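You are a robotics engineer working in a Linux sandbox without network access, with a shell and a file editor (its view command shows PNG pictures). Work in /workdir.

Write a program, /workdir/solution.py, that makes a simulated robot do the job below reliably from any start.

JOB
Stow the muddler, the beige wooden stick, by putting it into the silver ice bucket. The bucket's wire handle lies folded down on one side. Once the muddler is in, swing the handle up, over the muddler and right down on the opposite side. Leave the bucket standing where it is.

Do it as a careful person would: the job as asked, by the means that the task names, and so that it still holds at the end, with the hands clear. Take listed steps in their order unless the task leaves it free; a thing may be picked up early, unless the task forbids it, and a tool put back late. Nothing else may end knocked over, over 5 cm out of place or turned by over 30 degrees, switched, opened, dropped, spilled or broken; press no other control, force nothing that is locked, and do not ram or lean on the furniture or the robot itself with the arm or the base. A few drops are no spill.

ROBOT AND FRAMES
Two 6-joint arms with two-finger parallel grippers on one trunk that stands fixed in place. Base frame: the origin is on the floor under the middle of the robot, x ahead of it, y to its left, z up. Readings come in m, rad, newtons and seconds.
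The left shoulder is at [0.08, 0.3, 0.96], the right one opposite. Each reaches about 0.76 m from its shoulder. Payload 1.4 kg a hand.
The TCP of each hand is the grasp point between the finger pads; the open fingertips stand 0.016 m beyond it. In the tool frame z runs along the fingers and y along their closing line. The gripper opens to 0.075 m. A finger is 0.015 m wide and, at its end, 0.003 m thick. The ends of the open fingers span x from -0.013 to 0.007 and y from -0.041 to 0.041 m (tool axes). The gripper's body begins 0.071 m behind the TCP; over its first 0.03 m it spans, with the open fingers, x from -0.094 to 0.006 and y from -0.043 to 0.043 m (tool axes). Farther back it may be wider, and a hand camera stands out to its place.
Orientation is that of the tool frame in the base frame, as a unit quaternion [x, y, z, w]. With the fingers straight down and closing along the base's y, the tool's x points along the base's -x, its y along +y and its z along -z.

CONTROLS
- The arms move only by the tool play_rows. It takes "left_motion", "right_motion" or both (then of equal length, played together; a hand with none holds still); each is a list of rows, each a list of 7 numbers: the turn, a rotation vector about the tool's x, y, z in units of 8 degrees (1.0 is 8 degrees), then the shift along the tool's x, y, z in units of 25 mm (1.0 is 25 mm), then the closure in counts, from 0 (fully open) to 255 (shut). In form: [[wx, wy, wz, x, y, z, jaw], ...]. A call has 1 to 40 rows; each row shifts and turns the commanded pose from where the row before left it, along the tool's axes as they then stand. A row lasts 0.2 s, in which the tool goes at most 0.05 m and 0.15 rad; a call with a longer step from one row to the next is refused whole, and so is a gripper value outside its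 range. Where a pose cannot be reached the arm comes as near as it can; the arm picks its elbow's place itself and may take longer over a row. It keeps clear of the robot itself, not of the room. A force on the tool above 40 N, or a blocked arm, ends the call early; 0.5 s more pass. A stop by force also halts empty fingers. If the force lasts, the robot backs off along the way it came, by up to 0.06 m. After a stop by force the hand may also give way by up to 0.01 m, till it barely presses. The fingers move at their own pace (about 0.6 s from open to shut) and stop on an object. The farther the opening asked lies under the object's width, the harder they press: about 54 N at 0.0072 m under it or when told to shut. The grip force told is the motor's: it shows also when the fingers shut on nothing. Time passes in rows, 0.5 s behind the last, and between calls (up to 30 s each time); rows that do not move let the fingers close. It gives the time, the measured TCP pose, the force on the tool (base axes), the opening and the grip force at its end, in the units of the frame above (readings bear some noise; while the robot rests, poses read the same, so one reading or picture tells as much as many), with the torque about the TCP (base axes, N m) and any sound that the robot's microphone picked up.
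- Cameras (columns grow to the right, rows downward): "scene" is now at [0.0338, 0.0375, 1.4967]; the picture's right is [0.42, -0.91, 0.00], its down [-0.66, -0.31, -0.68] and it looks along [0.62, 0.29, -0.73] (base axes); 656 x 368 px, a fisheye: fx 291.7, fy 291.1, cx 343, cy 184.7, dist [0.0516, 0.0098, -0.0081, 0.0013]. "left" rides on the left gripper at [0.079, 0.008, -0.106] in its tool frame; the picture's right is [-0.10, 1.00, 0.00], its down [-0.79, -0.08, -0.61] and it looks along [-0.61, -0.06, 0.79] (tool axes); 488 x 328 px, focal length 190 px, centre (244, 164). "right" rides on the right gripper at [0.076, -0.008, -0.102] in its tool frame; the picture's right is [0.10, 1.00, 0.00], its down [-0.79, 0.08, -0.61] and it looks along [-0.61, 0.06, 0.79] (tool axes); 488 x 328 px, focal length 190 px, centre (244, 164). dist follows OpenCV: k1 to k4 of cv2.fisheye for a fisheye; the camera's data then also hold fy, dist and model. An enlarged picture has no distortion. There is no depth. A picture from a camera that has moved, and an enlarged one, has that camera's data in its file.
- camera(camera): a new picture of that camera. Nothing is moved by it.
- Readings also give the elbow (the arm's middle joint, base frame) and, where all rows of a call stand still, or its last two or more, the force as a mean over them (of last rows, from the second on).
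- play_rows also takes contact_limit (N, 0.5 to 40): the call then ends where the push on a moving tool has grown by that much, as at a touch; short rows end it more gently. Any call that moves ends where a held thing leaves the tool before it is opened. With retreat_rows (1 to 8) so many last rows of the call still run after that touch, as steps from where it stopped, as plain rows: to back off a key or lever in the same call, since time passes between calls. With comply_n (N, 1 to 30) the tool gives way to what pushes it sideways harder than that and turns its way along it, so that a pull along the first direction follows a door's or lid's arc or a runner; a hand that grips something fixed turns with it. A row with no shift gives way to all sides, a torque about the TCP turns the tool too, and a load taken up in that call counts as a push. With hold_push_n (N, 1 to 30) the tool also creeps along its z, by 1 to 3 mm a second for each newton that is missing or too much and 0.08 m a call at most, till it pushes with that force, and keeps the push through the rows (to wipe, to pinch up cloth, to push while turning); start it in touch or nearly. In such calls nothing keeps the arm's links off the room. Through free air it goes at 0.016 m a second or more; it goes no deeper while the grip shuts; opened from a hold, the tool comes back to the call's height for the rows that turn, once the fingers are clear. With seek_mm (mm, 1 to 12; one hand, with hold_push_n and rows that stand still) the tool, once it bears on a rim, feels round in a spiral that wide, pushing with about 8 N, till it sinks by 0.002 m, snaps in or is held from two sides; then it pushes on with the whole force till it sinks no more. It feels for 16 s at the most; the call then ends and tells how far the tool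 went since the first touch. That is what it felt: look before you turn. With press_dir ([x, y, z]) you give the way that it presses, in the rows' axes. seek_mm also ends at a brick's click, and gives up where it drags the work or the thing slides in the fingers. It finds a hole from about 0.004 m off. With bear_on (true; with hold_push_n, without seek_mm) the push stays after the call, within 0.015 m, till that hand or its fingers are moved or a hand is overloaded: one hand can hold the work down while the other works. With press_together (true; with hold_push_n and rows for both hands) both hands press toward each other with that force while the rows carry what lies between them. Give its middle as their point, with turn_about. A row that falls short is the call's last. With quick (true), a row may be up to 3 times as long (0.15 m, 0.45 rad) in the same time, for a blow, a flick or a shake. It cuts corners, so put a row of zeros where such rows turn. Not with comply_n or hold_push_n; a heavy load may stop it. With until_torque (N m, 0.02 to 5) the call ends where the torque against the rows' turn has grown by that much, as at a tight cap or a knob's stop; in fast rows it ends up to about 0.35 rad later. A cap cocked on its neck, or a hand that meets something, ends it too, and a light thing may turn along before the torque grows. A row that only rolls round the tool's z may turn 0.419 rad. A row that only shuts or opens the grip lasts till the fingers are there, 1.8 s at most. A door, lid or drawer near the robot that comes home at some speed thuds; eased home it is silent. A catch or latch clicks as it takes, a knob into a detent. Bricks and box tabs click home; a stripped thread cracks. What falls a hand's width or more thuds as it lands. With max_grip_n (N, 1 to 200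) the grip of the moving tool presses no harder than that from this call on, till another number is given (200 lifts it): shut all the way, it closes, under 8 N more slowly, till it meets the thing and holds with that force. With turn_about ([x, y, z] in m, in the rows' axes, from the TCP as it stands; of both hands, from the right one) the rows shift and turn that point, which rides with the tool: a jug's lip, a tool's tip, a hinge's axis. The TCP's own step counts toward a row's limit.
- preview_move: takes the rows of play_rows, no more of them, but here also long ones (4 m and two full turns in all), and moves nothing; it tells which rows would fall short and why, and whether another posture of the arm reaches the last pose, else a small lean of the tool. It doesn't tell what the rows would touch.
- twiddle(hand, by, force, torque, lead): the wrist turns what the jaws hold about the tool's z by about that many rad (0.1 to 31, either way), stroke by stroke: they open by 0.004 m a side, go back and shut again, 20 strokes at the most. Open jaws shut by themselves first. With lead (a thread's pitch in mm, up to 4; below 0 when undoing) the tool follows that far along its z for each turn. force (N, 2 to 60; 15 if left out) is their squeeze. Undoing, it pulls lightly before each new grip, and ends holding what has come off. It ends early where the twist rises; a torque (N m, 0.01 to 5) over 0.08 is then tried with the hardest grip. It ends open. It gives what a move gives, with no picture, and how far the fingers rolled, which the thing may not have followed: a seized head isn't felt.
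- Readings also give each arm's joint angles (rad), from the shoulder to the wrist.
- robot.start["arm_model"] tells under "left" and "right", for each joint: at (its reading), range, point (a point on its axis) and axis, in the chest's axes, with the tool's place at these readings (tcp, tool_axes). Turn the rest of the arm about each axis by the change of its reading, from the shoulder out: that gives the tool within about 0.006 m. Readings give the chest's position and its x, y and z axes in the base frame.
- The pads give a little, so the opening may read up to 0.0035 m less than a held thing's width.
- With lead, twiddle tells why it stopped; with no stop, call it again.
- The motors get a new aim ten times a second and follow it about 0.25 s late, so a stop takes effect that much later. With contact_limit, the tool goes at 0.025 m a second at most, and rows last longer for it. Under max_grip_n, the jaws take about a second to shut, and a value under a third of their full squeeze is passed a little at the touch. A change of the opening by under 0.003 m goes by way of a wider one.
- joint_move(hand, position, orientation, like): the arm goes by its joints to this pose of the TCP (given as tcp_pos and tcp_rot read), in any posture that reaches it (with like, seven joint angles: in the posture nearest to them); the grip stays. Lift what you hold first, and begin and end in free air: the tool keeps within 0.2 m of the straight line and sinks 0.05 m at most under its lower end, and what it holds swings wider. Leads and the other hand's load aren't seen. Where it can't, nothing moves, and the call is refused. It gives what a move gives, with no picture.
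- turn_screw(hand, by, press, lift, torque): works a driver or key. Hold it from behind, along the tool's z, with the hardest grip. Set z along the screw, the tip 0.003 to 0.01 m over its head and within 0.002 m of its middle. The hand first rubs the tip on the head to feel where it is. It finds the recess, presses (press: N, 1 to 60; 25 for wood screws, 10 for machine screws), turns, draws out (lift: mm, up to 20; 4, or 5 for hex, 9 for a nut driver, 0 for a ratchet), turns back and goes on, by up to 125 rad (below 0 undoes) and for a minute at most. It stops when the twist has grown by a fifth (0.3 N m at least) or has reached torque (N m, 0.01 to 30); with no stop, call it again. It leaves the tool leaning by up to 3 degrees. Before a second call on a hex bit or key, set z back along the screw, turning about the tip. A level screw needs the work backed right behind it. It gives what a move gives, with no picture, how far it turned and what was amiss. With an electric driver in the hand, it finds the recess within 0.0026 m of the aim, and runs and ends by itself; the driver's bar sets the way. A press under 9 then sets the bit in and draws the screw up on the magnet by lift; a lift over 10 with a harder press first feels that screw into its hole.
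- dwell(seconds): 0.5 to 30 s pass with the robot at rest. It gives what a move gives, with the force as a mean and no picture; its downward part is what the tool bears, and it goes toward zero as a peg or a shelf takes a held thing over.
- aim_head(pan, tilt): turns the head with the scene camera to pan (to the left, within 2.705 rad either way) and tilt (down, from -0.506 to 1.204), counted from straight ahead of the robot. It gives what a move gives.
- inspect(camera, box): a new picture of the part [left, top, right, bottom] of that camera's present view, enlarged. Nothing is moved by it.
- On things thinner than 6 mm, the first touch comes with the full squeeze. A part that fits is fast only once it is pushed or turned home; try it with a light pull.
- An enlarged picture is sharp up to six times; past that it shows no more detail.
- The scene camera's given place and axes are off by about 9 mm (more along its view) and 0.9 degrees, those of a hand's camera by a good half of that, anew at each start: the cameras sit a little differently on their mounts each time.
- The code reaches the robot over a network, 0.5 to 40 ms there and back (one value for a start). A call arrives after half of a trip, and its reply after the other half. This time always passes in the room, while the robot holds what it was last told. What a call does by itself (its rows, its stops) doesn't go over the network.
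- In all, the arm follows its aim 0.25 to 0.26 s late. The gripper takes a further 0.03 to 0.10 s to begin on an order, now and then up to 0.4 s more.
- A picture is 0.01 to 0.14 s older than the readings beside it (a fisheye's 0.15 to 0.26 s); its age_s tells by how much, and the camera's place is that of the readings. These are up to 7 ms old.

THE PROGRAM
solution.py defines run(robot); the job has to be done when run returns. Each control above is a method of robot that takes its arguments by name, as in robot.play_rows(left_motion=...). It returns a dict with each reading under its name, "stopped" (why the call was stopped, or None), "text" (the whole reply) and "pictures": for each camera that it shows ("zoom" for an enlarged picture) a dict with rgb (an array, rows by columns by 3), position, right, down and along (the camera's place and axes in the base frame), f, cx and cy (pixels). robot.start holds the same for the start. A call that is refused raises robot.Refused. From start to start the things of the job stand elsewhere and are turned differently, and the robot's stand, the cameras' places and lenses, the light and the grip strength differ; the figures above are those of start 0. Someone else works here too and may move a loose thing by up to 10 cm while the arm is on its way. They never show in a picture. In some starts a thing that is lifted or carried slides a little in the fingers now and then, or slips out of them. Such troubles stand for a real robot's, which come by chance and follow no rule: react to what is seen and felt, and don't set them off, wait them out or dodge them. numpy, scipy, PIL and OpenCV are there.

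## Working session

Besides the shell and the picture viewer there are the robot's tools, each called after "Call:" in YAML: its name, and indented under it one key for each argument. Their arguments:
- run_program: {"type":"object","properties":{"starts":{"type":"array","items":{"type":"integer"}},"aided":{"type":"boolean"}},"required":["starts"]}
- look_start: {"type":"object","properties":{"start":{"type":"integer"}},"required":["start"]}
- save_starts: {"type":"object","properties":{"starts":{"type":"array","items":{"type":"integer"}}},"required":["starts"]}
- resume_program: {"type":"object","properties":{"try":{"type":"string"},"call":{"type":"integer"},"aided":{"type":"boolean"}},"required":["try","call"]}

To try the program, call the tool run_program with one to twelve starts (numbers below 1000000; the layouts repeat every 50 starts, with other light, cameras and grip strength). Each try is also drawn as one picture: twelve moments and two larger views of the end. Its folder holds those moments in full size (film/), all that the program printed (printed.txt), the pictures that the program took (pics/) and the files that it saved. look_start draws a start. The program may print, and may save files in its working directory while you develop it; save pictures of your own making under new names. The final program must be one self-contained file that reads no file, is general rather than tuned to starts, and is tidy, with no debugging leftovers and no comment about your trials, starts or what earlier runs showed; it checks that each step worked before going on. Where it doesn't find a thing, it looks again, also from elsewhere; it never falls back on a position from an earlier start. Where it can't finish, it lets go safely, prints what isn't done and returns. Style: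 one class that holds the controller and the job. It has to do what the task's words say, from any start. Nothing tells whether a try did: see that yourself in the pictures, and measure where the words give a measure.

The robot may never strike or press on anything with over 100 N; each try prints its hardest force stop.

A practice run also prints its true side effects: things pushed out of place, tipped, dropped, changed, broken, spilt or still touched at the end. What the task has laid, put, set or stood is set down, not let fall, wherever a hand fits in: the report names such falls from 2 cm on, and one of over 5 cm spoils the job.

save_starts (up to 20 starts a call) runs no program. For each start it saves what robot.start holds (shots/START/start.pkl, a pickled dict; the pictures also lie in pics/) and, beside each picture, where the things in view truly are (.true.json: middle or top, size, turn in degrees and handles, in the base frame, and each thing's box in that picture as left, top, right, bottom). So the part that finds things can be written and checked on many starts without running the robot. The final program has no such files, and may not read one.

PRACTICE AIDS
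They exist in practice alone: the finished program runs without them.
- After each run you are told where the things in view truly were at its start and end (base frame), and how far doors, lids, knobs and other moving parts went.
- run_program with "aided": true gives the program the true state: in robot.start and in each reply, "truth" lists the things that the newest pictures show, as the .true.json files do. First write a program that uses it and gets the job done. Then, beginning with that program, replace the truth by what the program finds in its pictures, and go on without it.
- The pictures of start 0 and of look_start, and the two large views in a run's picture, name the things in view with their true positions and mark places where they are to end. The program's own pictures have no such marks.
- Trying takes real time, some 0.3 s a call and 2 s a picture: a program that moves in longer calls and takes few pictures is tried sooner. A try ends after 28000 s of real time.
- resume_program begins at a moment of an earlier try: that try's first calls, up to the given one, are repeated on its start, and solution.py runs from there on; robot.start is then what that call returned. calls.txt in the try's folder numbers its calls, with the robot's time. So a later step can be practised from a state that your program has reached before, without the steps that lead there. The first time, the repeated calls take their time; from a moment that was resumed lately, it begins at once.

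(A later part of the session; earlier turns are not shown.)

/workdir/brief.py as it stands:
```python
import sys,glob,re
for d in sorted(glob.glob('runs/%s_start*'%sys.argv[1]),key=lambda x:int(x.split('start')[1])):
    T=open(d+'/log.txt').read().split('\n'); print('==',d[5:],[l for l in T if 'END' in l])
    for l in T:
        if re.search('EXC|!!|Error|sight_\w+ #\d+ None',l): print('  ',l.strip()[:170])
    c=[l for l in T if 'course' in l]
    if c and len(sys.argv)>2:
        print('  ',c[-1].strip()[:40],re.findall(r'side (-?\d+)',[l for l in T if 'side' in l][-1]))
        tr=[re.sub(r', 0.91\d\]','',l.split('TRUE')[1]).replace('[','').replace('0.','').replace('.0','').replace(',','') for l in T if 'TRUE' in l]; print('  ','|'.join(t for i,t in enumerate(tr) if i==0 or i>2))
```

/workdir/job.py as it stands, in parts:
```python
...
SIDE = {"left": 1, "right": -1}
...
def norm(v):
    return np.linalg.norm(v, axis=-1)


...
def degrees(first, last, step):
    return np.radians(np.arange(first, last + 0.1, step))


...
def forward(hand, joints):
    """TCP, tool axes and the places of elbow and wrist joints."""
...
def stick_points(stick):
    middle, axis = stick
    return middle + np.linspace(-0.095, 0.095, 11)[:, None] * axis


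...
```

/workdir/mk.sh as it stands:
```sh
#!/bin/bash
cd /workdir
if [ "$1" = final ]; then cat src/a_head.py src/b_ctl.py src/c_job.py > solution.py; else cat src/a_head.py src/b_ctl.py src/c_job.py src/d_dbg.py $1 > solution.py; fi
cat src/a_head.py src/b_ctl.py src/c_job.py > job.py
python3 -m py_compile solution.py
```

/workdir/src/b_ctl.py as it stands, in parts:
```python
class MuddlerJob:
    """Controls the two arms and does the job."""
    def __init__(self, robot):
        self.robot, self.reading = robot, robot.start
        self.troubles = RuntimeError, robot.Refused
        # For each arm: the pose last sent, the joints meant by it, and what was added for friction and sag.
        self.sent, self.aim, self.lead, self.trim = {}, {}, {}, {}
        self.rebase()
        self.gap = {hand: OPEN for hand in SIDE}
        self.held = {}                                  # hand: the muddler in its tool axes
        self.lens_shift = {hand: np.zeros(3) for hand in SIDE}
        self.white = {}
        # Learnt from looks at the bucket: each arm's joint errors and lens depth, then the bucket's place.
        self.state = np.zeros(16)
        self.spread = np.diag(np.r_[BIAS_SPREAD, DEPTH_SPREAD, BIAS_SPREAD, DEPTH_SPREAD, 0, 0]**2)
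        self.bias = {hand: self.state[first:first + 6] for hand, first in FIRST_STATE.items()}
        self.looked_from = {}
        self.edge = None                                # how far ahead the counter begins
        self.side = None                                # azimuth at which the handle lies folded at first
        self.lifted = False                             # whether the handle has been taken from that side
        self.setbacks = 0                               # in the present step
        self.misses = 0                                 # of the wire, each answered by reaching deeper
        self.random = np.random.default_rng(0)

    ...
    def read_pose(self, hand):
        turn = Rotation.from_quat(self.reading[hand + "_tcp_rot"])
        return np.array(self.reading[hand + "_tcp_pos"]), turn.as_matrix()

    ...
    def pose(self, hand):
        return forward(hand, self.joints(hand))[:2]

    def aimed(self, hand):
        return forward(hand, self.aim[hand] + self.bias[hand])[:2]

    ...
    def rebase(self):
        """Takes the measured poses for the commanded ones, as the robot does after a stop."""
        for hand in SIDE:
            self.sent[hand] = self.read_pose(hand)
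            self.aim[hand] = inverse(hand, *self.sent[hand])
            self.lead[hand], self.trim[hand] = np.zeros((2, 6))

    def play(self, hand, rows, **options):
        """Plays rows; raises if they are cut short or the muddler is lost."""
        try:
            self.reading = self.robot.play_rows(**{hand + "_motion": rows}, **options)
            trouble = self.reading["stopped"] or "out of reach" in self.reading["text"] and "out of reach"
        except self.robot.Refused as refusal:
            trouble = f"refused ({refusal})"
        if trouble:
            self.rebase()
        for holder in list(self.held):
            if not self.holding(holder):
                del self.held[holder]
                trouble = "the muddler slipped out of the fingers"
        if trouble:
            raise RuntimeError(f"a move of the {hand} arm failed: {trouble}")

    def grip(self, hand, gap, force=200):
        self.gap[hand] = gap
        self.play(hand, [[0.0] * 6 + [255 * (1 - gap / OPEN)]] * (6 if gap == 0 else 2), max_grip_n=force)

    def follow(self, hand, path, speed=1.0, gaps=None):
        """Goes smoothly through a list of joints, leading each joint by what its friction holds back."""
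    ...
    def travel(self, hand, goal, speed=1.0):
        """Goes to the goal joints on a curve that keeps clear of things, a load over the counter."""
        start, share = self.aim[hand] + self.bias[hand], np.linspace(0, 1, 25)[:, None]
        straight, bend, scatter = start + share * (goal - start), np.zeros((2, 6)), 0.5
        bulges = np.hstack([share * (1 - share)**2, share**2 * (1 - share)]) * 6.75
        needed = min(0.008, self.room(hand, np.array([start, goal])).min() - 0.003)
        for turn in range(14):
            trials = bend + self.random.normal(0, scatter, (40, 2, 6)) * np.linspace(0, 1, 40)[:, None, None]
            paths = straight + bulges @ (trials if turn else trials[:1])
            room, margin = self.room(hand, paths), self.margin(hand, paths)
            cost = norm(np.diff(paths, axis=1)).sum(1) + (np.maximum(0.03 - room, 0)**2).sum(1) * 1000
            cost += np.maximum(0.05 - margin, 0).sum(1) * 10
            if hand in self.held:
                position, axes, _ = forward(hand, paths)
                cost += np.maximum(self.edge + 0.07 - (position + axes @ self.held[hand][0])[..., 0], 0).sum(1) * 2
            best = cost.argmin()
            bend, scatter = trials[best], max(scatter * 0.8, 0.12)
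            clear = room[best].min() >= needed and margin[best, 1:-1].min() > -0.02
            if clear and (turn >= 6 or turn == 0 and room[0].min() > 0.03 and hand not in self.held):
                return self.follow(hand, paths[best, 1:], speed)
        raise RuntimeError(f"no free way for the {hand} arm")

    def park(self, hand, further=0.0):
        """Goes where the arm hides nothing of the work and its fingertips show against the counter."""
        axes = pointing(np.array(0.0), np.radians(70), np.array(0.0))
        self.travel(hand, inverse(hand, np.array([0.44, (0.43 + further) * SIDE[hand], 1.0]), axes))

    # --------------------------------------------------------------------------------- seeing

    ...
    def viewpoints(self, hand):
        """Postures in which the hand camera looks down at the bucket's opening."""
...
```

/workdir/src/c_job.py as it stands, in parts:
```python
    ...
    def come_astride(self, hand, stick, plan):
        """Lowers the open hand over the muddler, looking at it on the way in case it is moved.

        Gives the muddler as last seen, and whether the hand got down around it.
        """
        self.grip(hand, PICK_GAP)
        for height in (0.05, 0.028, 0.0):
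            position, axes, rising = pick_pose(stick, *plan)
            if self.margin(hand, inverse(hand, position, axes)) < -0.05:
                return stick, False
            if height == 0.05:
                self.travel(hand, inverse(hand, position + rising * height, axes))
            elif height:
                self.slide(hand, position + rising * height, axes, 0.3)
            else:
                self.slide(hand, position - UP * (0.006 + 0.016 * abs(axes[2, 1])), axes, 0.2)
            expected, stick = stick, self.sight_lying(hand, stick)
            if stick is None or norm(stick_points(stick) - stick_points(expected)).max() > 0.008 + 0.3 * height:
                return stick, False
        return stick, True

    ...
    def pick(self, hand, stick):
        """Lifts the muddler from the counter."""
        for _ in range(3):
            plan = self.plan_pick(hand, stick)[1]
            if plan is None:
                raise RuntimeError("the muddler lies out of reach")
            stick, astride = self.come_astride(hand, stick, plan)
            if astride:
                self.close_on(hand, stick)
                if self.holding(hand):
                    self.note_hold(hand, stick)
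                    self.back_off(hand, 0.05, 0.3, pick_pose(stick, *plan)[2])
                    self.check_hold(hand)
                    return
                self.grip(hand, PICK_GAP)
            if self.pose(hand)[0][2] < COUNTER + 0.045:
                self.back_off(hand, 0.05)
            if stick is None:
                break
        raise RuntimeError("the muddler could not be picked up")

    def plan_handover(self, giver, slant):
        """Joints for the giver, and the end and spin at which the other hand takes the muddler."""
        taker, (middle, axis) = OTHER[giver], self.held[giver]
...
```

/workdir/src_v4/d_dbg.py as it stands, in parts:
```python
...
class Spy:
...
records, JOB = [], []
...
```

View /workdir/o.png

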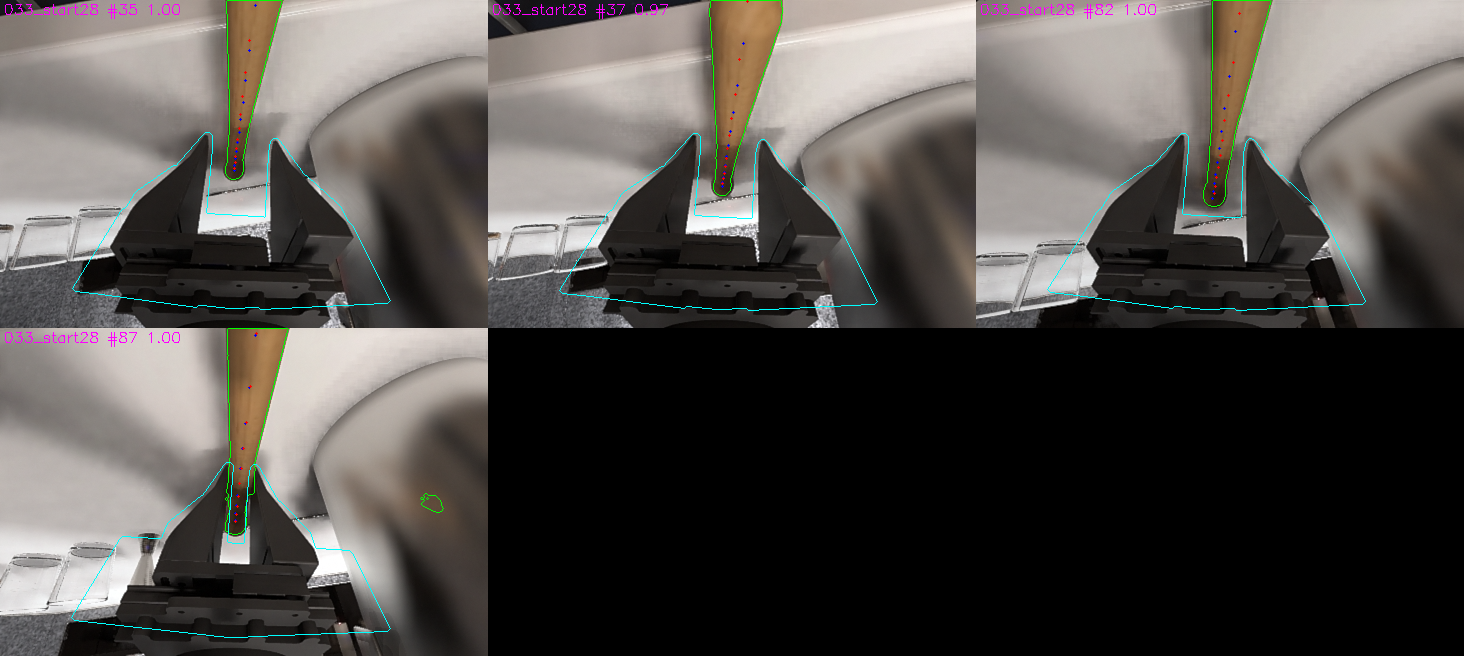

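```bash
cd /workdir && python3 - <<'E'
p='src/c_job.py'; s=open(p).read()
old='''            if stick is None or norm(stick_points(stick) - stick_points(expected)).max() > 0.008 + 0.3 * height:
                return stick, False
'''
new='''            if stick is None:
                return None, False
            moved = stick_points(stick) - stick_points(expected)
            if np.hypot(norm(np.cross(moved, stick[1])), 0.35 * moved @ stick[1]).max() > 0.008 + 0.3 * height:
                return stick, False
'''
assert old in s
open(p,'w').write(s.replace(old,new))
E
./mk.sh; grep -n "#6[4-9]\|!! " runs/033_start22/log.txt | cut -c1-420; grep -n "swing ()" -A32 runs/033_start32/log.txt | grep -v TRUE | cut -c1-210 | head -24
```

```text
84:     - sight_stick #64 ([0.5758 0.0243 1.0497], [-0.256   0.3988  0.8806]) ('true', ([0.579, 0.028, 1.049], -55.0, 104), [1.0]) 0.4s
85:     - check_hold #64 None ([ 0.044  -0.0019  0.06  ], [-0.5436  0.0076 -0.8393]) 0.4s
86:     - sight_bucket #65 arr(180,) ('B [ 0.6016 -0.0141] true ([0.606, -0.015, 0.915], -176.0, 0, 93.0) side -176 bias (array([ 0. ,  0.1,  0.3,  0.8,  0.4, -1. ]), np.float64(-1.4))', [0.91]) 0.1s
87:     . follow left #66 [0.593 0.001 1.041] err [-3.   0.4  0.9] F [-0.4, 0.1, 1.6] gap 0.0206
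88:     - sight_bucket #66 None ('B [ 0.6016 -0.0141] true ([0.606, -0.015, 0.915], -176.0, 0, 93.0) side -176 bias (array([ 0. ,  0.1,  0.3,  0.8,  0.4, -1. ]), np.float64(-1.4))', []) 0.0s
89:     . follow left #67 [ 0.601 -0.012  0.992] err [ 5.3 -4.3 22.8] F [-2.3, 0.9, 3.8] gap 0.0206
90:     !! 68 play_rows None ["left hand out of reach, approached as far as the arm can: row 1 (row 1: the arm can't take that pose from this posture; short by 0.0 m and 0.07 rad)"]
93:   . follow left #69 [0.44 0.43 1.  ] err [ -5.4  -0.3 -30.6] F [-1.1, -0.8, -1.1] gap 0.027
122:   > swing () call 88 t 246.6
123-     course 19.8 left -60.0 1 -60.0 [ 10  10   0   0 -10 -10 -10 -30 -50 -60 -70 -80 -80 -80 -70] [-36 -36 -36 -36 -36 -48 -48 -36 -24 -12   0  12  24  36  48]
124-     course 11.5 left -45.0 1 -68.0 [  10   10    0    0    0  -10  -10  -30  -50  -70  -90 -100 -110 -120 -130 -140] [-24 -24 -24 -24 -36 -36 -36 -36 -24 -12   0  12  24  24  24  24]
125-     course 10.4 left -45.0 -1 -52.0 [ 40  40  20  10  10   0 -10 -30 -40 -50 -60 -70 -80 -90] [-12 -12 -12 -12 -24 -24 -24 -12 -12   0   0  12  12  12]
126-     course 7.2 left -30.0 1 -68.0 [  20   20   10   10    0  -10  -10  -30  -50  -70  -80  -90 -100 -110 -120 -130] [-24 -24 -24 -24 -24 -24 -24 -24 -24 -12   0  12  24  24  24  24]
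127-     course 4.5 left -30.0 -1 -68.0 [  40   40   30   20   10    0    0  -10  -30  -50  -70  -80  -90 -100 -110 -120] [  0   0   0   0   0   0 -12 -24 -24 -24 -24 -12 -12 -12 -12 -12]
128-     course 3.7 left -15.0 1 -68.0 [  40   40   30   20   10    0  -10  -30  -50  -70  -90 -100 -110 -120 -130 -140] [-12 -12 -12 -12 -12 -12 -12 -12 -12 -12 -12   0  12  12  12  12]
129-     course 2.3 left -15.0 -1 -68.0 [  40   40   30   20   10    0    0  -20  -40  -60  -80  -90 -100 -110 -120 -130] [  0   0   0   0   0   0 -12 -12 -12 -12 -12 -12 -12 -12 -12 -12]
130-     course 1.6 left 0.0 -1 -68.0 [  40   40   30   20   10    0  -10  -30  -50  -70  -90 -100 -110 -120 -130 -140] [  0   0   0   0   0   0   0   0   0   0   0 -12 -12 -12 -12 -12]
132-     . follow right #90 [ 0.44 -0.43  1.  ] err [ 1.1 -0.8 -2.2] F [-2.9, 1.4, -1.0] gap 0.0484
133-     - grip #91 None ('left', (0.06,), 0.0596, 0.0, 'F', [4.3, 0.0, 1.7]) 0.0s
135-     . follow left #93 [0.469 0.229 1.045] err [-1.1  0.  -0.2] F [0.1, 0.7, -0.6] gap 0.0596
136-     - sight_bucket #94 arr(180,) ('B [0.5872 0.1709] true ([0.599, 0.17, 0.915], 154.0, 0, 93.0) side 154 bias (array([ 0.6,  0.8, -0.3,  3.6, -0.4, -2.3]), np.float64(-0.0))', [0.88]) 0.2s
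138-     . follow left #96 [0.48  0.224 0.995] err [ 0.5 -0.6 -0.7] F [-0.9, 1.4, 2.4] gap 0.0595
139-     - sight_bucket #97 arr(180,) ('B [0.587  0.1709] true ([0.599, 0.17, 0.915], 154.0, 0, 93.0) side 154 bias (array([ 0.6,  0.9, -0.2,  3.5, -0.4, -2.4]), np.float64(0.1))', [0.87]) 0.2s
141-     . follow left #99 [0.492 0.218 0.995] err [ 2.5 -0.1  1.4] F [-3.0, 1.8, -0.9] gap 0.0596
142-     - sight_bucket #100 arr(180,) ('B [0.587  0.1708] true ([0.599, 0.17, 0.915], 154.0, 0, 93.0) side 154 bias (array([ 0.6,  0.9, -0.2,  3.5, -0.4, -2.4]), np.float64(0.2))', [0.81, 0.8]) 0.4s
144-     . follow left #102 [0.505 0.211 0.995] err [ 0.5 -0.9 -0.5] F [-3.5, 0.5, -1.3] gap 0.0596
146-     . follow left #104 [0.516 0.201 1.06 ] err [-1.6  1.  -0.3] F [2.4, 0.1, 0.4] gap 0.0134
147-     - grip #105 None ('left', (0, 2), 0.0, 40.3, 'F', [1.4, 0.5, -0.1]) 0.0s
148-   EXC fold_over RuntimeError('the handle is not between the fingers') 1177
149- > draw_back () call 105 t 277.2
150-   - grip #106 None ('left', (0.012,), 0.012, 0.0, 'F', [3.2, 0.3, 0.0]) 0.0s
151-   . follow left #107 [0.44 0.43 1.  ] err [-1.   1.1 -0.9] F [-7.9, -2.8, -3.2] gap 0.012
```

Call:
run_program:
  starts: [35,36,37,38,39,78,74,50]
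  aided: true

```text
start 35: the program ran to its end; ended at 285 s after 107 calls; force stops 0; side effects: none; picture: runs/034_start35/film.png
truly, at the start (base frame, m): muddler middle [0.688, -0.207, 0.834], turned -116.0 degrees; ice bucket middle [0.626, 0.175, 0.915], turned -72.0 degrees; ice bucket handle middle [0.565, 0.157, 0.987], turned to 93.0 degrees (shut 93.0, open -93.0); jigger middle [0.83, -0.285, 0.864], turned -90.0 degrees; top tool unit drawer middle [0.78, -0.172, 0.692], slid to 0.0 (shut 0.0, open 0.475)
truly, at the end (base frame, m): muddler middle [0.627, 0.174, 0.904], turned 5.0 degrees; ice bucket middle [0.632, 0.177, 0.915], turned -74.0 degrees; ice bucket handle middle [0.693, 0.196, 0.987], turned to -93.0 degrees (shut 93.0, open -93.0); ice cube middle [0.634, 0.177, 0.836], turned -66.0 degrees; ice cube middle [0.678, 0.212, 0.836], turned 58.0 degrees; ice cube middle [0.604, 0.146, 0.836], turned -127.0 degrees; ice cube middle [0.634, 0.132, 0.836], turned -73.0 degrees; ice cube middle [0.67, 0.133, 0.836], turned 24.0 degrees; tumbler middle [0.845, -0.4, 0.866], turned -90.0 degrees; jigger middle [0.83, -0.285, 0.864], turned -90.0 degrees; shot glass middle [0.835, 0.48, 0.85], turned -90.0 degrees; tumbler middle [0.857, -0.52, 0.866], turned -90.0 degrees; cocktail cherry middle [0.829, 0.316, 0.833], turned -40.0 degrees; shot glass middle [0.835, 0.56, 0.85], turned -90.0 degrees
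truly, parts that move: ice bucket handle turns from 93 (shut) to -93 (open) degrees: 93 at the start, -93 to 93 on the way, -93 at the end; top tool unit drawer slides from 0 (shut) to 475 (open) mm: 0 at the start, 0 to 0 on the way, 0 at the end; second tool unit drawer slides from 0 (shut) to 475 (open) mm: 0 at the start, 0 to 0 on the way, 0 at the end; third tool unit drawer slides from 0 (shut) to 475 (open) mm: 0 at the start, 0 to 0 on the way, 0 at the end
Done: the muddler is in the bucket and the handle lies on the other side.

start 36: the program ran to its end; ended at 271 s after 105 calls; force stops 0; side effects: none; picture: runs/034_start36/film.png
truly, at the start (base frame, m): muddler middle [0.582, -0.158, 0.834], turned -152.0 degrees; ice bucket middle [0.598, 0.142, 0.915], turned -88.0 degrees; ice bucket handle middle [0.534, 0.141, 0.987], turned to 93.0 degrees (shut 93.0, open -93.0); jigger middle [0.78, -0.285, 0.864], turned -90.0 degrees; garnish dish middle [0.795, 0.28, 0.835], turned -88.0 degrees; top tool unit drawer middle [0.73, -0.172, 0.692], slid to 0.0 (shut 0.0, open 0.475); tumbler middle [0.795, -0.4, 0.866], turned -90.0 degrees; shot glass middle [0.785, 0.48, 0.85], turned -90.0 degrees
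truly, at the end (base frame, m): muddler middle [0.597, 0.148, 0.904], turned -2.0 degrees; ice bucket middle [0.602, 0.142, 0.915], turned -88.0 degrees; ice bucket handle middle [0.666, 0.145, 0.987], turned to -93.0 degrees (shut 93.0, open -93.0); ice cube middle [0.636, 0.169, 0.836], turned 38.0 degrees; ice cube middle [0.603, 0.142, 0.836], turned -81.0 degrees; shot glass middle [0.785, 0.48, 0.85], turned -90.0 degrees; cocktail cherry middle [0.779, 0.316, 0.833], turned -40.0 degrees; tumbler middle [0.795, -0.4, 0.866], turned -90.0 degrees; shot glass middle [0.785, 0.56, 0.85], turned -90.0 degrees; ice cube middle [0.64, 0.12, 0.836], turned -21.0 degrees; ice cube middle [0.604, 0.099, 0.836], turned -81.0 degrees; jigger middle [0.78, -0.285, 0.864], turned -90.0 degrees; cocktail cherry middle [0.811, 0.35, 0.833], turned -90.0 degrees; tumbler middle [0.807, -0.52, 0.866], turned -90.0 degrees; garnish dish middle [0.795, 0.28, 0.835], turned -88.0 degrees; cocktail cherry middle [0.811, 0.282, 0.833], turned 10.0 degrees
truly, parts that move: ice bucket handle turns from 93 (shut) to -93 (open) degrees: 93 at the start, -93 to 93 on the way, -93 at the end; top tool unit drawer slides from 0 (shut) to 475 (open) mm: 0 at the start, 0 to 0 on the way, 0 at the end; second tool unit drawer slides from 0 (shut) to 475 (open) mm: 0 at the start, 0 to 0 on the way, 0 at the end; third tool unit drawer slides from 0 (shut) to 475 (open) mm: 0 at the start, 0 to 0 on the way, 0 at the end
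Done: the muddler is in the bucket and the handle lies on the other side.

start 37: the program ran to its end; ended at 317 s after 109 calls; force stops 0; side effects: none; picture: runs/034_start37/film.png
truly, at the start (base frame, m): muddler middle [0.535, -0.288, 0.834], turned 104.0 degrees; ice bucket middle [0.574, 0.076, 0.915], turned -96.0 degrees; ice bucket handle middle [0.511, 0.083, 0.987], turned to 93.0 degrees (shut 93.0, open -93.0); garnish dish middle [0.795, 0.28, 0.835], turned -88.0 degrees; shot glass middle [0.785, 0.48, 0.85], turned -90.0 degrees
truly, at the end (base frame, m): muddler middle [0.57, 0.074, 0.904], turned -4.0 degrees; ice bucket middle [0.575, 0.076, 0.915], turned -96.0 degrees; ice bucket handle middle [0.639, 0.071, 0.987], turned to -93.0 degrees (shut 93.0, open -93.0); shot glass middle [0.785, 0.48, 0.85], turned -90.0 degrees; cocktail cherry middle [0.779, 0.316, 0.833], turned -40.0 degrees; ice cube middle [0.612, 0.098, 0.836], turned 31.0 degrees; tumbler middle [0.795, -0.4, 0.866], turned -90.0 degrees; shot glass middle [0.785, 0.56, 0.85], turned -90.0 degrees; ice cube middle [0.576, 0.076, 0.836], turned -89.0 degrees; ice cube middle [0.536, 0.058, 0.836], turned -149.0 degrees; cocktail cherry middle [0.779, 0.248, 0.833], turned 60.0 degrees; jigger middle [0.78, -0.285, 0.864], turned -90.0 degrees; garnish dish middle [0.795, 0.28, 0.835], turned -88.0 degrees; tumbler middle [0.807, -0.52, 0.866], turned -90.0 degrees; cocktail cherry middle [0.811, 0.282, 0.833], turned 10.0 degrees; ice cube middle [0.609, 0.047, 0.836], turned -29.0 degrees
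truly, parts that move: ice bucket handle turns from 93 (shut) to -93 (open) degrees: 93 at the start, -93 to 93 on the way, -93 at the end; top tool unit drawer slides from 0 (shut) to 475 (open) mm: 0 at the start, 0 to 0 on the way, 0 at the end; second tool unit drawer slides from 0 (shut) to 475 (open) mm: 0 at the start, 0 to 0 on the way, 0 at the end
Done: the muddler is in the bucket and the handle lies on the other side.

start 38: the program ran to its end; ended at 302 s after 107 calls; force stops 0; side effects: none; picture: runs/034_start38/film.png
truly, at the start (base frame, m): muddler middle [0.598, -0.166, 0.834], turned -61.0 degrees; ice bucket middle [0.596, 0.124, 0.915], turned -89.0 degrees; ice bucket handle middle [0.532, 0.124, 0.987], turned to 93.0 degrees (shut 93.0, open -93.0); jigger middle [0.78, -0.285, 0.864], turned -90.0 degrees; garnish dish middle [0.795, 0.28, 0.835], turned -88.0 degrees; top tool unit drawer middle [0.73, -0.172, 0.692], slid to 0.0 (shut 0.0, open 0.475); tumbler middle [0.795, -0.4, 0.866], turned -90.0 degrees; bar spoon middle [0.755, -0.072, 0.824], turned -88.0 degrees; shot glass middle [0.785, 0.48, 0.85], turned -90.0 degrees
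truly, at the end (base frame, m): muddler middle [0.595, 0.123, 0.902], turned -180.0 degrees; ice bucket middle [0.598, 0.124, 0.915], turned -89.0 degrees; ice bucket handle middle [0.661, 0.126, 0.987], turned to -93.0 degrees (shut 93.0, open -93.0); shot glass middle [0.785, 0.48, 0.85], turned -90.0 degrees; ice cube middle [0.633, 0.148, 0.836], turned 37.0 degrees; ice cube middle [0.598, 0.124, 0.836], turned -82.0 degrees; tumbler middle [0.795, -0.4, 0.866], turned -90.0 degrees; ice cube middle [0.561, 0.102, 0.836], turned -142.0 degrees; cocktail cherry middle [0.779, 0.316, 0.833], turned -40.0 degrees; jigger middle [0.78, -0.285, 0.864], turned -90.0 degrees; shot glass middle [0.785, 0.56, 0.85], turned -90.0 degrees; tumbler middle [0.807, -0.52, 0.866], turned -90.0 degrees; cocktail cherry middle [0.811, 0.35, 0.833], turned -90.0 degrees; ice cube middle [0.635, 0.102, 0.836], turned -22.0 degrees; ice cube middle [0.598, 0.081, 0.836], turned -82.0 degrees; garnish dish middle [0.795, 0.28, 0.835], turned -88.0 degrees
truly, parts that move: ice bucket handle turns from 93 (shut) to -93 (open) degrees: 93 at the start, -93 to 93 on the way, -93 at the end; top tool unit drawer slides from 0 (shut) to 475 (open) mm: 0 at the start, 0 to 0 on the way, 0 at the end; second tool unit drawer slides from 0 (shut) to 475 (open) mm: 0 at the start, 0 to 0 on the way, 0 at the end; third tool unit drawer slides from 0 (shut) to 475 (open) mm: 0 at the start, 0 to 0 on the way, 0 at the end
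Done: the muddler is in the bucket and the handle lies on the other side.

start 39: the program ran to its end; ended at 293 s after 106 calls; force stops 0; side effects: none; picture: runs/034_start39/film.png
truly, at the start (base frame, m): muddler middle [0.668, -0.23, 0.834], turned -117.0 degrees; ice bucket middle [0.555, 0.083, 0.915], turned -90.0 degrees; ice bucket handle middle [0.491, 0.084, 0.987], turned to 93.0 degrees (shut 93.0, open -93.0); jigger middle [0.78, -0.285, 0.864], turned -90.0 degrees; garnish dish middle [0.795, 0.28, 0.835], turned -88.0 degrees; top tool unit drawer middle [0.73, -0.172, 0.692], slid to 0.0 (shut 0.0, open 0.475); tumbler middle [0.795, -0.4, 0.866], turned -90.0 degrees
truly, at the end (base frame, m): muddler middle [0.553, 0.083, 0.905], turned 2.0 degrees; ice bucket middle [0.558, 0.083, 0.915], turned -91.0 degrees; ice bucket handle middle [0.622, 0.083, 0.987], turned to -93.0 degrees (shut 93.0, open -93.0); tumbler middle [0.795, -0.4, 0.866], turned -90.0 degrees; shot glass middle [0.785, 0.48, 0.85], turned -90.0 degrees; jigger middle [0.78, -0.285, 0.864], turned -90.0 degrees; ice cube middle [0.591, 0.111, 0.836], turned 33.0 degrees; cocktail cherry middle [0.779, 0.316, 0.833], turned -40.0 degrees; ice cube middle [0.557, 0.083, 0.836], turned -84.0 degrees; tumbler middle [0.807, -0.52, 0.866], turned -90.0 degrees; shot glass middle [0.785, 0.56, 0.85], turned -90.0 degrees; cocktail cherry middle [0.811, 0.35, 0.833], turned -90.0 degrees; cocktail cherry middle [0.779, 0.248, 0.833], turned 60.0 degrees; garnish dish middle [0.795, 0.28, 0.835], turned -88.0 degrees; ice cube middle [0.595, 0.059, 0.836], turned -23.0 degrees; cocktail cherry middle [0.811, 0.282, 0.833], turned 10.0 degrees
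truly, parts that move: ice bucket handle turns from 93 (shut) to -93 (open) degrees: 93 at the start, -93 to 93 on the way, -93 at the end; top tool unit drawer slides from 0 (shut) to 475 (open) mm: 0 at the start, 0 to 0 on the way, 0 at the end; second tool unit drawer slides from 0 (shut) to 475 (open) mm: 0 at the start, 0 to 0 on the way, 0 at the end; third tool unit drawer slides from 0 (shut) to 475 (open) mm: 0 at the start, 0 to 0 on the way, 0 at the end
Done: the muddler is in the bucket and the handle lies on the other side.

start 78: the program ran to its end; ended at 288 s after 106 calls; force stops 0; side effects: none; picture: runs/034_start78/film.png
truly, at the start (base frame, m): muddler middle [0.553, -0.093, 0.833], turned -10.0 degrees; ice bucket middle [0.607, 0.062, 0.915], turned -88.0 degrees; ice bucket handle middle [0.543, 0.061, 0.987], turned to 93.0 degrees (shut 93.0, open -93.0); jigger middle [0.78, -0.285, 0.864], turned -90.0 degrees; garnish dish middle [0.795, 0.28, 0.835], turned -88.0 degrees; top tool unit drawer middle [0.73, -0.172, 0.692], slid to 0.0 (shut 0.0, open 0.475); tumbler middle [0.795, -0.4, 0.866], turned -90.0 degrees; shot glass middle [0.785, 0.48, 0.85], turned -90.0 degrees
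truly, at the end (base frame, m): muddler middle [0.61, 0.065, 0.902], turned 176.0 degrees; ice bucket middle [0.612, 0.063, 0.915], turned -90.0 degrees; ice bucket handle middle [0.675, 0.064, 0.987], turned to -93.0 degrees (shut 93.0, open -93.0); tumbler middle [0.795, -0.4, 0.866], turned -90.0 degrees; shot glass middle [0.785, 0.48, 0.85], turned -90.0 degrees; jigger middle [0.78, -0.285, 0.864], turned -90.0 degrees; shot glass middle [0.785, 0.56, 0.85], turned -90.0 degrees; tumbler middle [0.807, -0.52, 0.866], turned -90.0 degrees; cocktail cherry middle [0.779, 0.248, 0.833], turned 60.0 degrees; garnish dish middle [0.795, 0.28, 0.835], turned -88.0 degrees; ice cube middle [0.645, 0.09, 0.836], turned 34.0 degrees; cocktail cherry middle [0.811, 0.282, 0.833], turned 10.0 degrees; tumbler middle [0.795, -0.64, 0.866], turned -90.0 degrees; ice cube middle [0.612, 0.063, 0.836], turned -83.0 degrees
truly, parts that move: ice bucket handle turns from 93 (shut) to -93 (open) degrees: 93 at the start, -93 to 93 on the way, -93 at the end; top tool unit drawer slides from 0 (shut) to 475 (open) mm: 0 at the start, 0 to 0 on the way, 0 at the end; second tool unit drawer slides from 0 (shut) to 475 (open) mm: 0 at the start, 0 to 0 on the way, 0 at the end
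Done: the muddler is in the bucket and the handle lies on the other side.

start 74: the program ran to its end; ended at 264 s after 103 calls; force stops 0; side effects: none; picture: runs/034_start74/film.png
truly, at the start (base frame, m): muddler middle [0.622, -0.088, 0.834], turned -113.0 degrees; ice bucket middle [0.568, 0.146, 0.915], turned -167.0 degrees; ice bucket handle middle [0.555, 0.208, 0.987], turned to 93.0 degrees (shut 93.0, open -93.0); jigger middle [0.78, -0.285, 0.864], turned -90.0 degrees; garnish dish middle [0.795, 0.28, 0.835], turned -88.0 degrees; top tool unit drawer middle [0.73, -0.172, 0.692], slid to 0.0 (shut 0.0, open 0.475); tumbler middle [0.795, -0.4, 0.866], turned -90.0 degrees; cocktail cherry middle [0.811, 0.282, 0.833], turned 10.0 degrees; shot glass middle [0.785, 0.48, 0.85], turned -90.0 degrees
truly, at the end (base frame, m): muddler middle [0.549, 0.159, 0.916], turned -19.0 degrees; ice bucket middle [0.568, 0.144, 0.915], turned -168.0 degrees; ice bucket handle middle [0.582, 0.082, 0.987], turned to -93.0 degrees (shut 93.0, open -93.0); ice cube middle [0.626, 0.154, 0.836], turned 23.0 degrees; tumbler middle [0.795, -0.4, 0.866], turned -90.0 degrees; shot glass middle [0.785, 0.48, 0.85], turned -90.0 degrees; jigger middle [0.78, -0.285, 0.864], turned -90.0 degrees; cocktail cherry middle [0.779, 0.316, 0.833], turned -40.0 degrees; tumbler middle [0.807, -0.52, 0.866], turned -90.0 degrees; shot glass middle [0.785, 0.56, 0.85], turned -90.0 degrees; ice cube middle [0.616, 0.104, 0.836], turned -39.0 degrees; cocktail cherry middle [0.811, 0.35, 0.833], turned -90.0 degrees; garnish dish middle [0.795, 0.28, 0.835], turned -88.0 degrees; cocktail cherry middle [0.811, 0.282, 0.833], turned 10.0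 degrees; tumbler middle [0.795, -0.64, 0.866], turned -90.0 degrees
truly, parts that move: ice bucket handle turns from 93 (shut) to -93 (open) degrees: 93 at the start, -93 to 93 on the way, -93 at the end; top tool unit drawer slides from 0 (shut) to 475 (open) mm: 0 at the start, 0 to 0 on the way, 0 at the end; second tool unit drawer slides from 0 (shut) to 475 (open) mm: 0 at the start, 0 to 0 on the way, 0 at the end; third tool unit drawer slides from 0 (shut) to 475 (open) mm: 0 at the start, 0 to 0 on the way, 0 at the end
Done: the muddler is in the bucket and the handle lies on the other side.

start 50: the program ran to its end; ended at 298 s after 113 calls; force stops 0; side effects: none; picture: runs/034_start50/film.png
truly, at the start (base frame, m): muddler middle [0.555, -0.191, 0.834], turned 97.0 degrees; ice bucket middle [0.579, 0.13, 0.915], turned -50.0 degrees; ice bucket handle middle [0.53, 0.09, 0.987], turned to 93.0 degrees (shut 93.0, open -93.0); jigger middle [0.78, -0.285, 0.864], turned -90.0 degrees; top tool unit drawer middle [0.73, -0.172, 0.692], slid to 0.0 (shut 0.0, open 0.475); garnish dish middle [0.795, 0.28, 0.835], turned -88.0 degrees; tumbler middle [0.795, -0.4, 0.866], turned -90.0 degrees; shot glass middle [0.785, 0.48, 0.85], turned -90.0 degrees; bar spoon middle [0.755, -0.014, 0.824], turned -88.0 degrees
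truly, at the end (base frame, m): muddler middle [0.575, 0.129, 0.905], turned -15.0 degrees; ice bucket middle [0.582, 0.132, 0.915], turned -49.0 degrees; ice bucket handle middle [0.629, 0.174, 0.987], turned to -93.0 degrees (shut 93.0, open -93.0); tumbler middle [0.795, -0.4, 0.866], turned -90.0 degrees; jigger middle [0.78, -0.285, 0.864], turned -90.0 degrees; shot glass middle [0.785, 0.48, 0.85], turned -90.0 degrees; cocktail cherry middle [0.779, 0.316, 0.833], turned -40.0 degrees; tumbler middle [0.807, -0.52, 0.866], turned -90.0 degrees; shot glass middle [0.785, 0.56, 0.85], turned -90.0 degrees; cocktail cherry middle [0.811, 0.35, 0.833], turned -90.0 degrees; garnish dish middle [0.795, 0.28, 0.835], turned -88.0 degrees
truly, parts that move: ice bucket handle turns from 93 (shut) to -93 (open) degrees: 93 at the start, -93 to 93 on the way, -93 at the end; top tool unit drawer slides from 0 (shut) to 475 (open) mm: 0 at the start, 0 to 0 on the way, 0 at the end; second tool unit drawer slides from 0 (shut) to 475 (open) mm: 0 at the start, 0 to 0 on the way, 0 at the end
Done: the muddler is in the bucket and the handle lies on the other side.
```

```bash
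cd /workdir && python3 -W ignore brief.py 034 1 | cut -c1-170 | head -50; sed -n '87,130p' runs/033_start22/log.txt | grep "follow left\|grip\|!!" | cut -c1-150; grep -l "out of reach" runs/*/log.txt; sed -n '66,71p' runs/033_start22/calls.txt | cut -c1-400
```

```text
== 034_start35 [' END t 284.4 calls 107']
   course 1.6 left 0.0 1 -68.0 [  40   40   ['-165']
    626 175 -72 0 93| 626 175 -72 0 93| 626 175 -72 0 93| 631 177 -73 0 53.5| 632 177 -74 0 -68.5| 632 177 -74 0 -93
== 034_start36 [' END t 270.1 calls 105']
   course 1.6 left 0.0 1 -68.0 [  40   40   ['-177']
    598 142 -88 0 93| 598 142 -88 0 93| 598 142 -88 0 93| 601 142 -88 0 53.4| 601 142 -88 0 -73.2| 602 142 -88 0 -93
== 034_start37 [' END t 316.1 calls 109']
   course 1.6 left 0.0 1 -68.0 [  40   40   ['176']
    574 076 -96 0 93| 574 076 -96 0 93| 574 076 -96 0 93| 575 076 -96 0 53.7| 575 076 -96 0 -78| 575 076 -96 0 -93
== 034_start38 [' END t 301.4 calls 107']
   course 1.6 left 0.0 1 -68.0 [  40   40   ['-179']
    596 124 -89 0 93| 596 124 -89 0 93| 596 124 -89 0 93| 597 124 -89 0 53.2| 598 124 -89 0 -75| 598 124 -89 0 -93
== 034_start39 [' END t 292.3 calls 106']
   course 1.5 left 0.0 1 -68.0 [  40   40   ['180']
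    555 083 -90 0 93| 555 083 -90 0 93| 555 083 -90 0 93| 558 083 -90 0 53.6| 557 083 -91 0 -68.4| 558 083 -91 0 -93
== 034_start50 [' END t 297.7 calls 113']
   - sight_lying #31 None ('true', ([0.559, -0.266, 0.834], 97.0, 0), [0.46, 0.55]) 0.7s
   EXC stow RuntimeError('the muddler could not be picked up') 954
   course 2.2 left -15.0 1 -68.0 [  40   40 ['-140']
    579 13 -50 0 93| 579 13 -50 0 93| 579 13 -50 0 93| 581 131 -50 0 52.4| 581 131 -50 0 -66.6| 582 132 -49 0 -93
== 034_start74 [' END t 263.9 calls 103']
   course 2.2 left 15.0 -1 -68.0 [  40   40 ['101']
    568 146 -167 0 93| 568 146 -167 0 93| 568 146 -167 0 93| 568 146 -167 0 53.3| 568 145 -168 0 -65.6| 568 144 -168 0 -93
== 034_start78 [' END t 287.3 calls 106']
   course 1.6 left 0.0 1 -68.0 [  40   40   ['180']
    607 062 -88 0 93| 607 062 -88 0 93| 607 062 -88 0 93| 608 062 -88 0 53.2| 611 063 -90 0 -67.5| 612 063 -90 0 -93
     . follow left #66 [0.593 0.001 1.041] err [-3.   0.4  0.9] F [-0.4, 0.1, 1.6] gap 0.0206
     . follow left #67 [ 0.601 -0.012  0.992] err [ 5.3 -4.3 22.8] F [-2.3, 0.9, 3.8] gap 0.0206
     !! 68 play_rows None ["left hand out of reach, approached as far as the arm can: row 1 (row 1: the arm can't take that pose from this posture; sh
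   . follow left #69 [0.44 0.43 1.  ] err [ -5.4  -0.3 -30.6] F [-1.1, -0.8, -1.1] gap 0.027
     - grip #79 None ('left', (0.075,), 0.0753, 0.1, 'F', [-1.7, -1.1, -1.9]) 0.0s
     . follow left #81 [ 0.505 -0.021  1.087] err [ -3.8   0.1 -32.2] F [-0.7, 1.7, 0.4] gap 0.0753
     . follow left #85 [0.44 0.43 1.  ] err [ -0.9   1.4 -31.1] F [4.1, 0.6, 1.1] gap 0.0753
     . follow left #91 [0.44 0.43 1.  ] err [ -1.2   1.2 -30.6] F [3.1, 0.8, 0.6] gap 0.0753
     - grip #92 None ('right', (0.06,), 0.0605, 0.0, 'F', [-3.6, 1.4, -1.4]) 0.0s
runs/009_start0/log.txt
runs/010_start10/log.txt
runs/021_start13/log.txt
runs/022_start31/log.txt
runs/026_start12/log.txt
runs/033_start22/log.txt
66 190.1 s play_rows
67 194.7 s play_rows
68 196.0 s play_rows
69 204.0 s play_rows
70 205.2 s play_rows
71 206.2 s aim_head
```

```bash
cd /workdir && for r in 009_start0 010_start10 021_start13 022_start31 026_start12; do echo == $r; grep "follow\|!!" runs/$r/log.txt | grep -B2 -A4 "!!.*reach" | cut -c1-330 | head -14; done
```

```text
== 009_start0
== 010_start10
== 021_start13
== 022_start31
== 026_start12
```

```bash
cd /workdir && for r in 009_start0 010_start10 021_start13 022_start31 026_start12; do echo == $r; grep -B2 -A6 "out of reach" runs/$r/log.txt | cut -c1-230 | head -10; done; cat src/x_rel.py
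```

```text
== 009_start0
right hand out of reach, approached as far as the arm can: row 2 (row 2: joint 4 at its end (1 is at the shoulder); short by 0.018 m and 0.0 rad)
== 010_start10
(8, 40) [0.61, -0.205, 0.891] 2.0 36 [0.819, 0.963] dist 0.0871 [-0.0029 -0.0008 -0.0009] [-8.1, -0.3, -3.0] 0.0212 11.2
(8, 55) [0.632, -0.198, 0.909] 2.0 50 [0.822, 0.997] dist 0.0906 [-0.0023  0.0008  0.0003] [-9.5, -1.3, -4.0] 0.0212 10.8
right hand out of reach, approached as far as the arm can: row 4 (row 4: the arm can't take that pose from this posture; short by 0.004 m and 0.0 rad)
(8, 70) [0.65, -0.197, 0.907] 2.0 51 [0.819, 0.996] dist 0.1120 [-0.0103  0.0003  0.0069] [-6.5, -0.6, -0.5] 0.0212 11.4
right hand out of reach, approached as far as the arm can: row 1 (row 1: the arm can't take that pose from this posture; short by 0.008 m and 0.0 rad)
(8, 80) [0.653, -0.198, 0.898] 2.0 42 [0.819, 0.977] dist 0.1020 [-0.045  -0.0042 -0.0235] [-2.6, 1.0, -2.7] 0.0215 10.9
back [0.553, -0.215, 0.837] 3.0 3 [0.817, 0.856] dist 0.0784 [-0.0328 -0.0051  0.0079] [-1.6, -1.3, 12.6] 0.0219 11.0
(4, 10) [0.543, -0.217, 0.833] 3.0 1 [0.818, 0.848] dist 0.0780 [-0.0447 -0.0076 -0.0223] [-1.9, -0.6, -1.9] 0.022 6.2
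(4, 25) [0.553, -0.214, 0.856] 3.0 13 [0.818, 0.893] dist 0.0809 [-0.0469 -0.0084 -0.0259] [-1.2, -0.1, -3.8] 0.022 5.8
(4, 40) [0.57, -0.21, 0.883] 3.0 30 [0.819, 0.946] dist 0.0851 [-0.0468 -0.0068 -0.0162] [-5.5, -0.6, -2.4] 0.022 5.9
== 021_start13
     . follow right #73 [ 0.701 -0.108  0.87 ] err [ -3.    0.2 -12.5] F [7.0, 1.8, -1.3] gap 0.0474
     - plan_pick #73 (inf, None)  0.0s
   EXC stow RuntimeError('the muddler lies out of reach') 875
 > draw_back () call 73 t 212.8
   . follow left #74 [0.44 0.43 1.  ] err [-0.4  1.9  0.5] F [0.1, -0.5, 0.9] gap 0.0753
   . follow right #75 [ 0.674 -0.125  0.883] err [-2.2 -1.1 -6.5] F [0.3, 0.6, -1.3] gap 0.0474
   . follow right #76 [ 0.44 -0.43  1.  ] err [-2.5  0.7 -2.5] F [1.0, 1.0, -1.2] gap 0.0474
 < draw_back #76   1.8s
 > stow () call 76 t 226.2
--
== 022_start31
   . follow right #121 [ 0.73  -0.239  0.883] err [3.3 2.4 8.7] F [-1.1, 0.3, 2.0] gap 0.0474
   - plan_pick #121 (inf, None)  0.0s
 RESULT 45 the muddler lies out of reach
 > draw_back () call 121 t 287.4
   . follow left #122 [0.44 0.43 1.  ] err [-0.8  0.7  5.4] F [-0.4, 0.9, 0.3] gap 0.0749
   . follow right #123 [ 0.44 -0.43  1.  ] err [-2.3  0.8 -4.4] F [1.6, -0.5, -1.6] gap 0.0474
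 < draw_back #123   3.2s
== 026_start12
             ~^^^^^^^^^^^^^^^
  File "solution.py", line 1131, in swing
    raise RuntimeError("the handle is out of reach")
RuntimeError: the handle is out of reach


def run(robot):
    job = MuddlerJob(Spy(robot)); JOB.append(job)
    try:
        job.prepare()
        for turn in range(2):
            job.attempt(job.fold_over, 3)
            job.robot.camera(camera="scene"); L("RELEASED", job.robot.truth["ice bucket handle"]["now"])
            job.lifted = False
            if not turn: job.side = None; job.get_bearings()
    except Exception: L(traceback.format_exc()); print(traceback.format_exc().split(chr(10))[-2])
    pickle.dump(records, open("rec.pkl", "wb"))
```

```bash
cd /workdir && cat > src/x_reach.py <<'E'


def run(robot):
    job = MuddlerJob(Spy(robot)); JOB.append(job)
    job.state[-2:] = 0.6, 0.1
    job.edge = 0.5
    def show(tag):
        p, a = job.read_pose("left"); s, b = job.sent["left"]
        print(tag, (1000 * (p - P0)).round(), np.degrees(Rotation.from_matrix(A0.T @ a).as_rotvec()).round(1), job.reading["stopped"], [l[-90:] for l in job.reading["text"].split("\n") if "reach" in l])
    def rows(shift, turn, n):
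        a = job.read_pose("left")[1]
        return [[*(np.array(turn) / 8 / n).tolist(), *(np.array(shift) @ A0 / 0.025 / n).tolist(), 0.0]] * n
    def play(r): job.reading = robot.play_rows(left_motion=r)
    job.park("left")
    P0, A0 = job.read_pose("left")
    play(rows([0, 0, 0.3], [0, 0, 0], 12)); show("up 300")
    play(rows([0, 0, -0.3], [0, 0, 0], 12)); show("back")
    P0, A0 = job.read_pose("left")
    play(rows([0, 0, 0], [0, 0, 150], 20)); show("roll 150")
    play(rows([0, 0, 0], [0, 0, 0], 2)); show("still")
    play(rows([0, 0, 0], [0, 0, -150], 20)); show("back")
    job.rebase(); job.park("left")
    P0, A0 = job.read_pose("left")
    play(rows([0, 0, 0.3], [0, 0, 0], 12) + rows([0, 0, -0.3], [0, 0, 0], 12)); show("up and back in one call")
E
./mk.sh src/x_reach.py
```

```text
(no output)
```

Call:
run_program:
  starts: [0]
  aided: true

```text
start 0: the program ran to its end; ended at 32 s after 9 calls; force stops 0; side effects: none; picture: runs/035_start0/film.png
truly, at the start (base frame, m): muddler middle [0.555, -0.191, 0.834], turned 97.0 degrees; ice bucket middle [0.579, 0.13, 0.915], turned -50.0 degrees; ice bucket handle middle [0.53, 0.09, 0.987], turned to 93.0 degrees (shut 93.0, open -93.0); jigger middle [0.78, -0.285, 0.864], turned -90.0 degrees; top tool unit drawer middle [0.73, -0.172, 0.692], slid to 0.0 (shut 0.0, open 0.475); garnish dish middle [0.795, 0.28, 0.835], turned -88.0 degrees; tumbler middle [0.795, -0.4, 0.866], turned -90.0 degrees; shot glass middle [0.785, 0.48, 0.85], turned -90.0 degrees; bar spoon middle [0.755, -0.014, 0.824], turned -88.0 degrees
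truly, at the end (base frame, m): muddler middle [0.555, -0.191, 0.834], turned 97.0 degrees; ice bucket middle [0.579, 0.13, 0.915], turned -50.0 degrees; ice bucket handle middle [0.53, 0.09, 0.987], turned to 93.0 degrees (shut 93.0, open -93.0); jigger middle [0.78, -0.285, 0.864], turned -90.0 degrees; top tool unit drawer middle [0.73, -0.172, 0.692], slid to 0.0 (shut 0.0, open 0.475); tumbler middle [0.795, -0.4, 0.866], turned -90.0 degrees; shot glass middle [0.785, 0.48, 0.85], turned -90.0 degrees; shot glass middle [0.785, 0.56, 0.85], turned -90.0 degrees; bar spoon middle [0.755, -0.014, 0.824], turned -88.0 degrees
truly, parts that move: ice bucket handle turns from 93 (shut) to -93 (open) degrees: 93 at the start, 93 to 93 on the way, 93 at the end; top tool unit drawer slides from 0 (shut) to 475 (open) mm: 0 at the start, 0 to 0 on the way, 0 at the end; right glass cupboard door turns from 0 (shut) to 108 (open) degrees: 0 at the start, 0 to 0 on the way, 0 at the end
up 300 [-3. -3. 86.] [-0.3 -1.1  0.4] None ['an: row 4 (row 4: joint 4 at its end (1 is at the shoulder); short by 0.022 m and 0.0 rad)']
back [   7.    2. -213.] [-0.4 -2.   0.2] None []
roll 150 [-5. -3. -8.] [  1.4   1.1 103.1] None ['row 15 (row 15: joint 6 at its end (1 is at the shoulder); short by 0.001 m and 0.122 rad)']
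still [-5. -3. -8.] [  1.4   1.1 103.1] None []
back [-10. -17.  -3.] [  1.2   3.  -45. ] None []
up and back in one call [-2. -1. 91.] [-0.1 -0.1  0. ] None ['an: row 4 (row 4: joint 4 at its end (1 is at the shoulder); short by 0.011 m and 0.0 rad)']
```

```bash
cd /workdir && python3 - <<'E'
p='src/b_ctl.py'; s=open(p).read()
s=s.replace('''        self.rebase()
        self.gap = {hand''','''        self.rebase()
        self.adrift = set()                             # arms whose commanded pose is known only roughly
        self.gap = {hand''')
s=s.replace('''        if trouble:
            self.rebase()
        for holder''','''        if trouble:
            self.rebase()
            self.adrift.update(SIDE)
        for holder''')
s=s.replace('''    def play(self, hand, rows, **options):''','''    def anchor(self, hand):
        """Names the aim outright, since rows count from a commanded pose that cannot be read."""
        position, axes, _ = forward(hand, self.aim[hand])
        self.reading = self.robot.joint_move(hand=hand, position=position.tolist(),
                                             orientation=Rotation.from_matrix(axes).as_quat().tolist())
        self.sent[hand] = position, axes
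        self.lead[hand], self.trim[hand] = np.zeros((2, 6))
        self.adrift.remove(hand)

    def play(self, hand, rows, **options):''')
s=s.replace('''                return self.follow(hand, paths[best, 1:], speed)
        raise RuntimeError(f"no free way for the {hand} arm")
''','''                break
        else:
            raise RuntimeError(f"no free way for the {hand} arm")
        self.follow(hand, paths[best, 1:], speed)
        if hand in self.adrift:
            with suppress(self.robot.Refused):
                self.anchor(hand)
''')
open(p,'w').write(s)
E
cat > src/x_reach.py <<'E'


def run(robot):
    job = MuddlerJob(Spy(robot)); JOB.append(job)
    job.state[-2:] = 0.58, 0.13
    job.edge = 0.49
    def show(tag, h):
        (p, a), (s, b) = job.pose(h), job.aimed(h)
        print(tag, (1000 * (p - s)).round(), np.degrees(Rotation.from_matrix(b.T @ a).as_rotvec()).round(1), job.reading["t"], job.reading["stopped"], job.reading[h + "_finger_gap"])
    for h in SIDE:
        job.park(h); show("parked", h)
        job.grip(h, 0.03)
        V = job.viewpoints(h)
        p, a = job.sent[h]
        job.sent[h] = p + [0, 0, 0.02], a @ Rotation.from_rotvec([0.04, 0.04, 0]).as_matrix()
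        job.park(h, 0.05); show("corrupt", h)
        job.adrift.add(h)
        job.travel(h, V[len(V) // 2]); show("anchored", h); print(job.reading["text"][:200])
        job.travel(h, V[0]); show("next", h)
        job.adrift.add(h)
        job.park(h); show("anchored", h)
        job.travel(h, V[-1]); show("next", h)
        job.park(h); show("next", h)
E
./mk.sh src/x_reach.py
```

```text
(no output)
```

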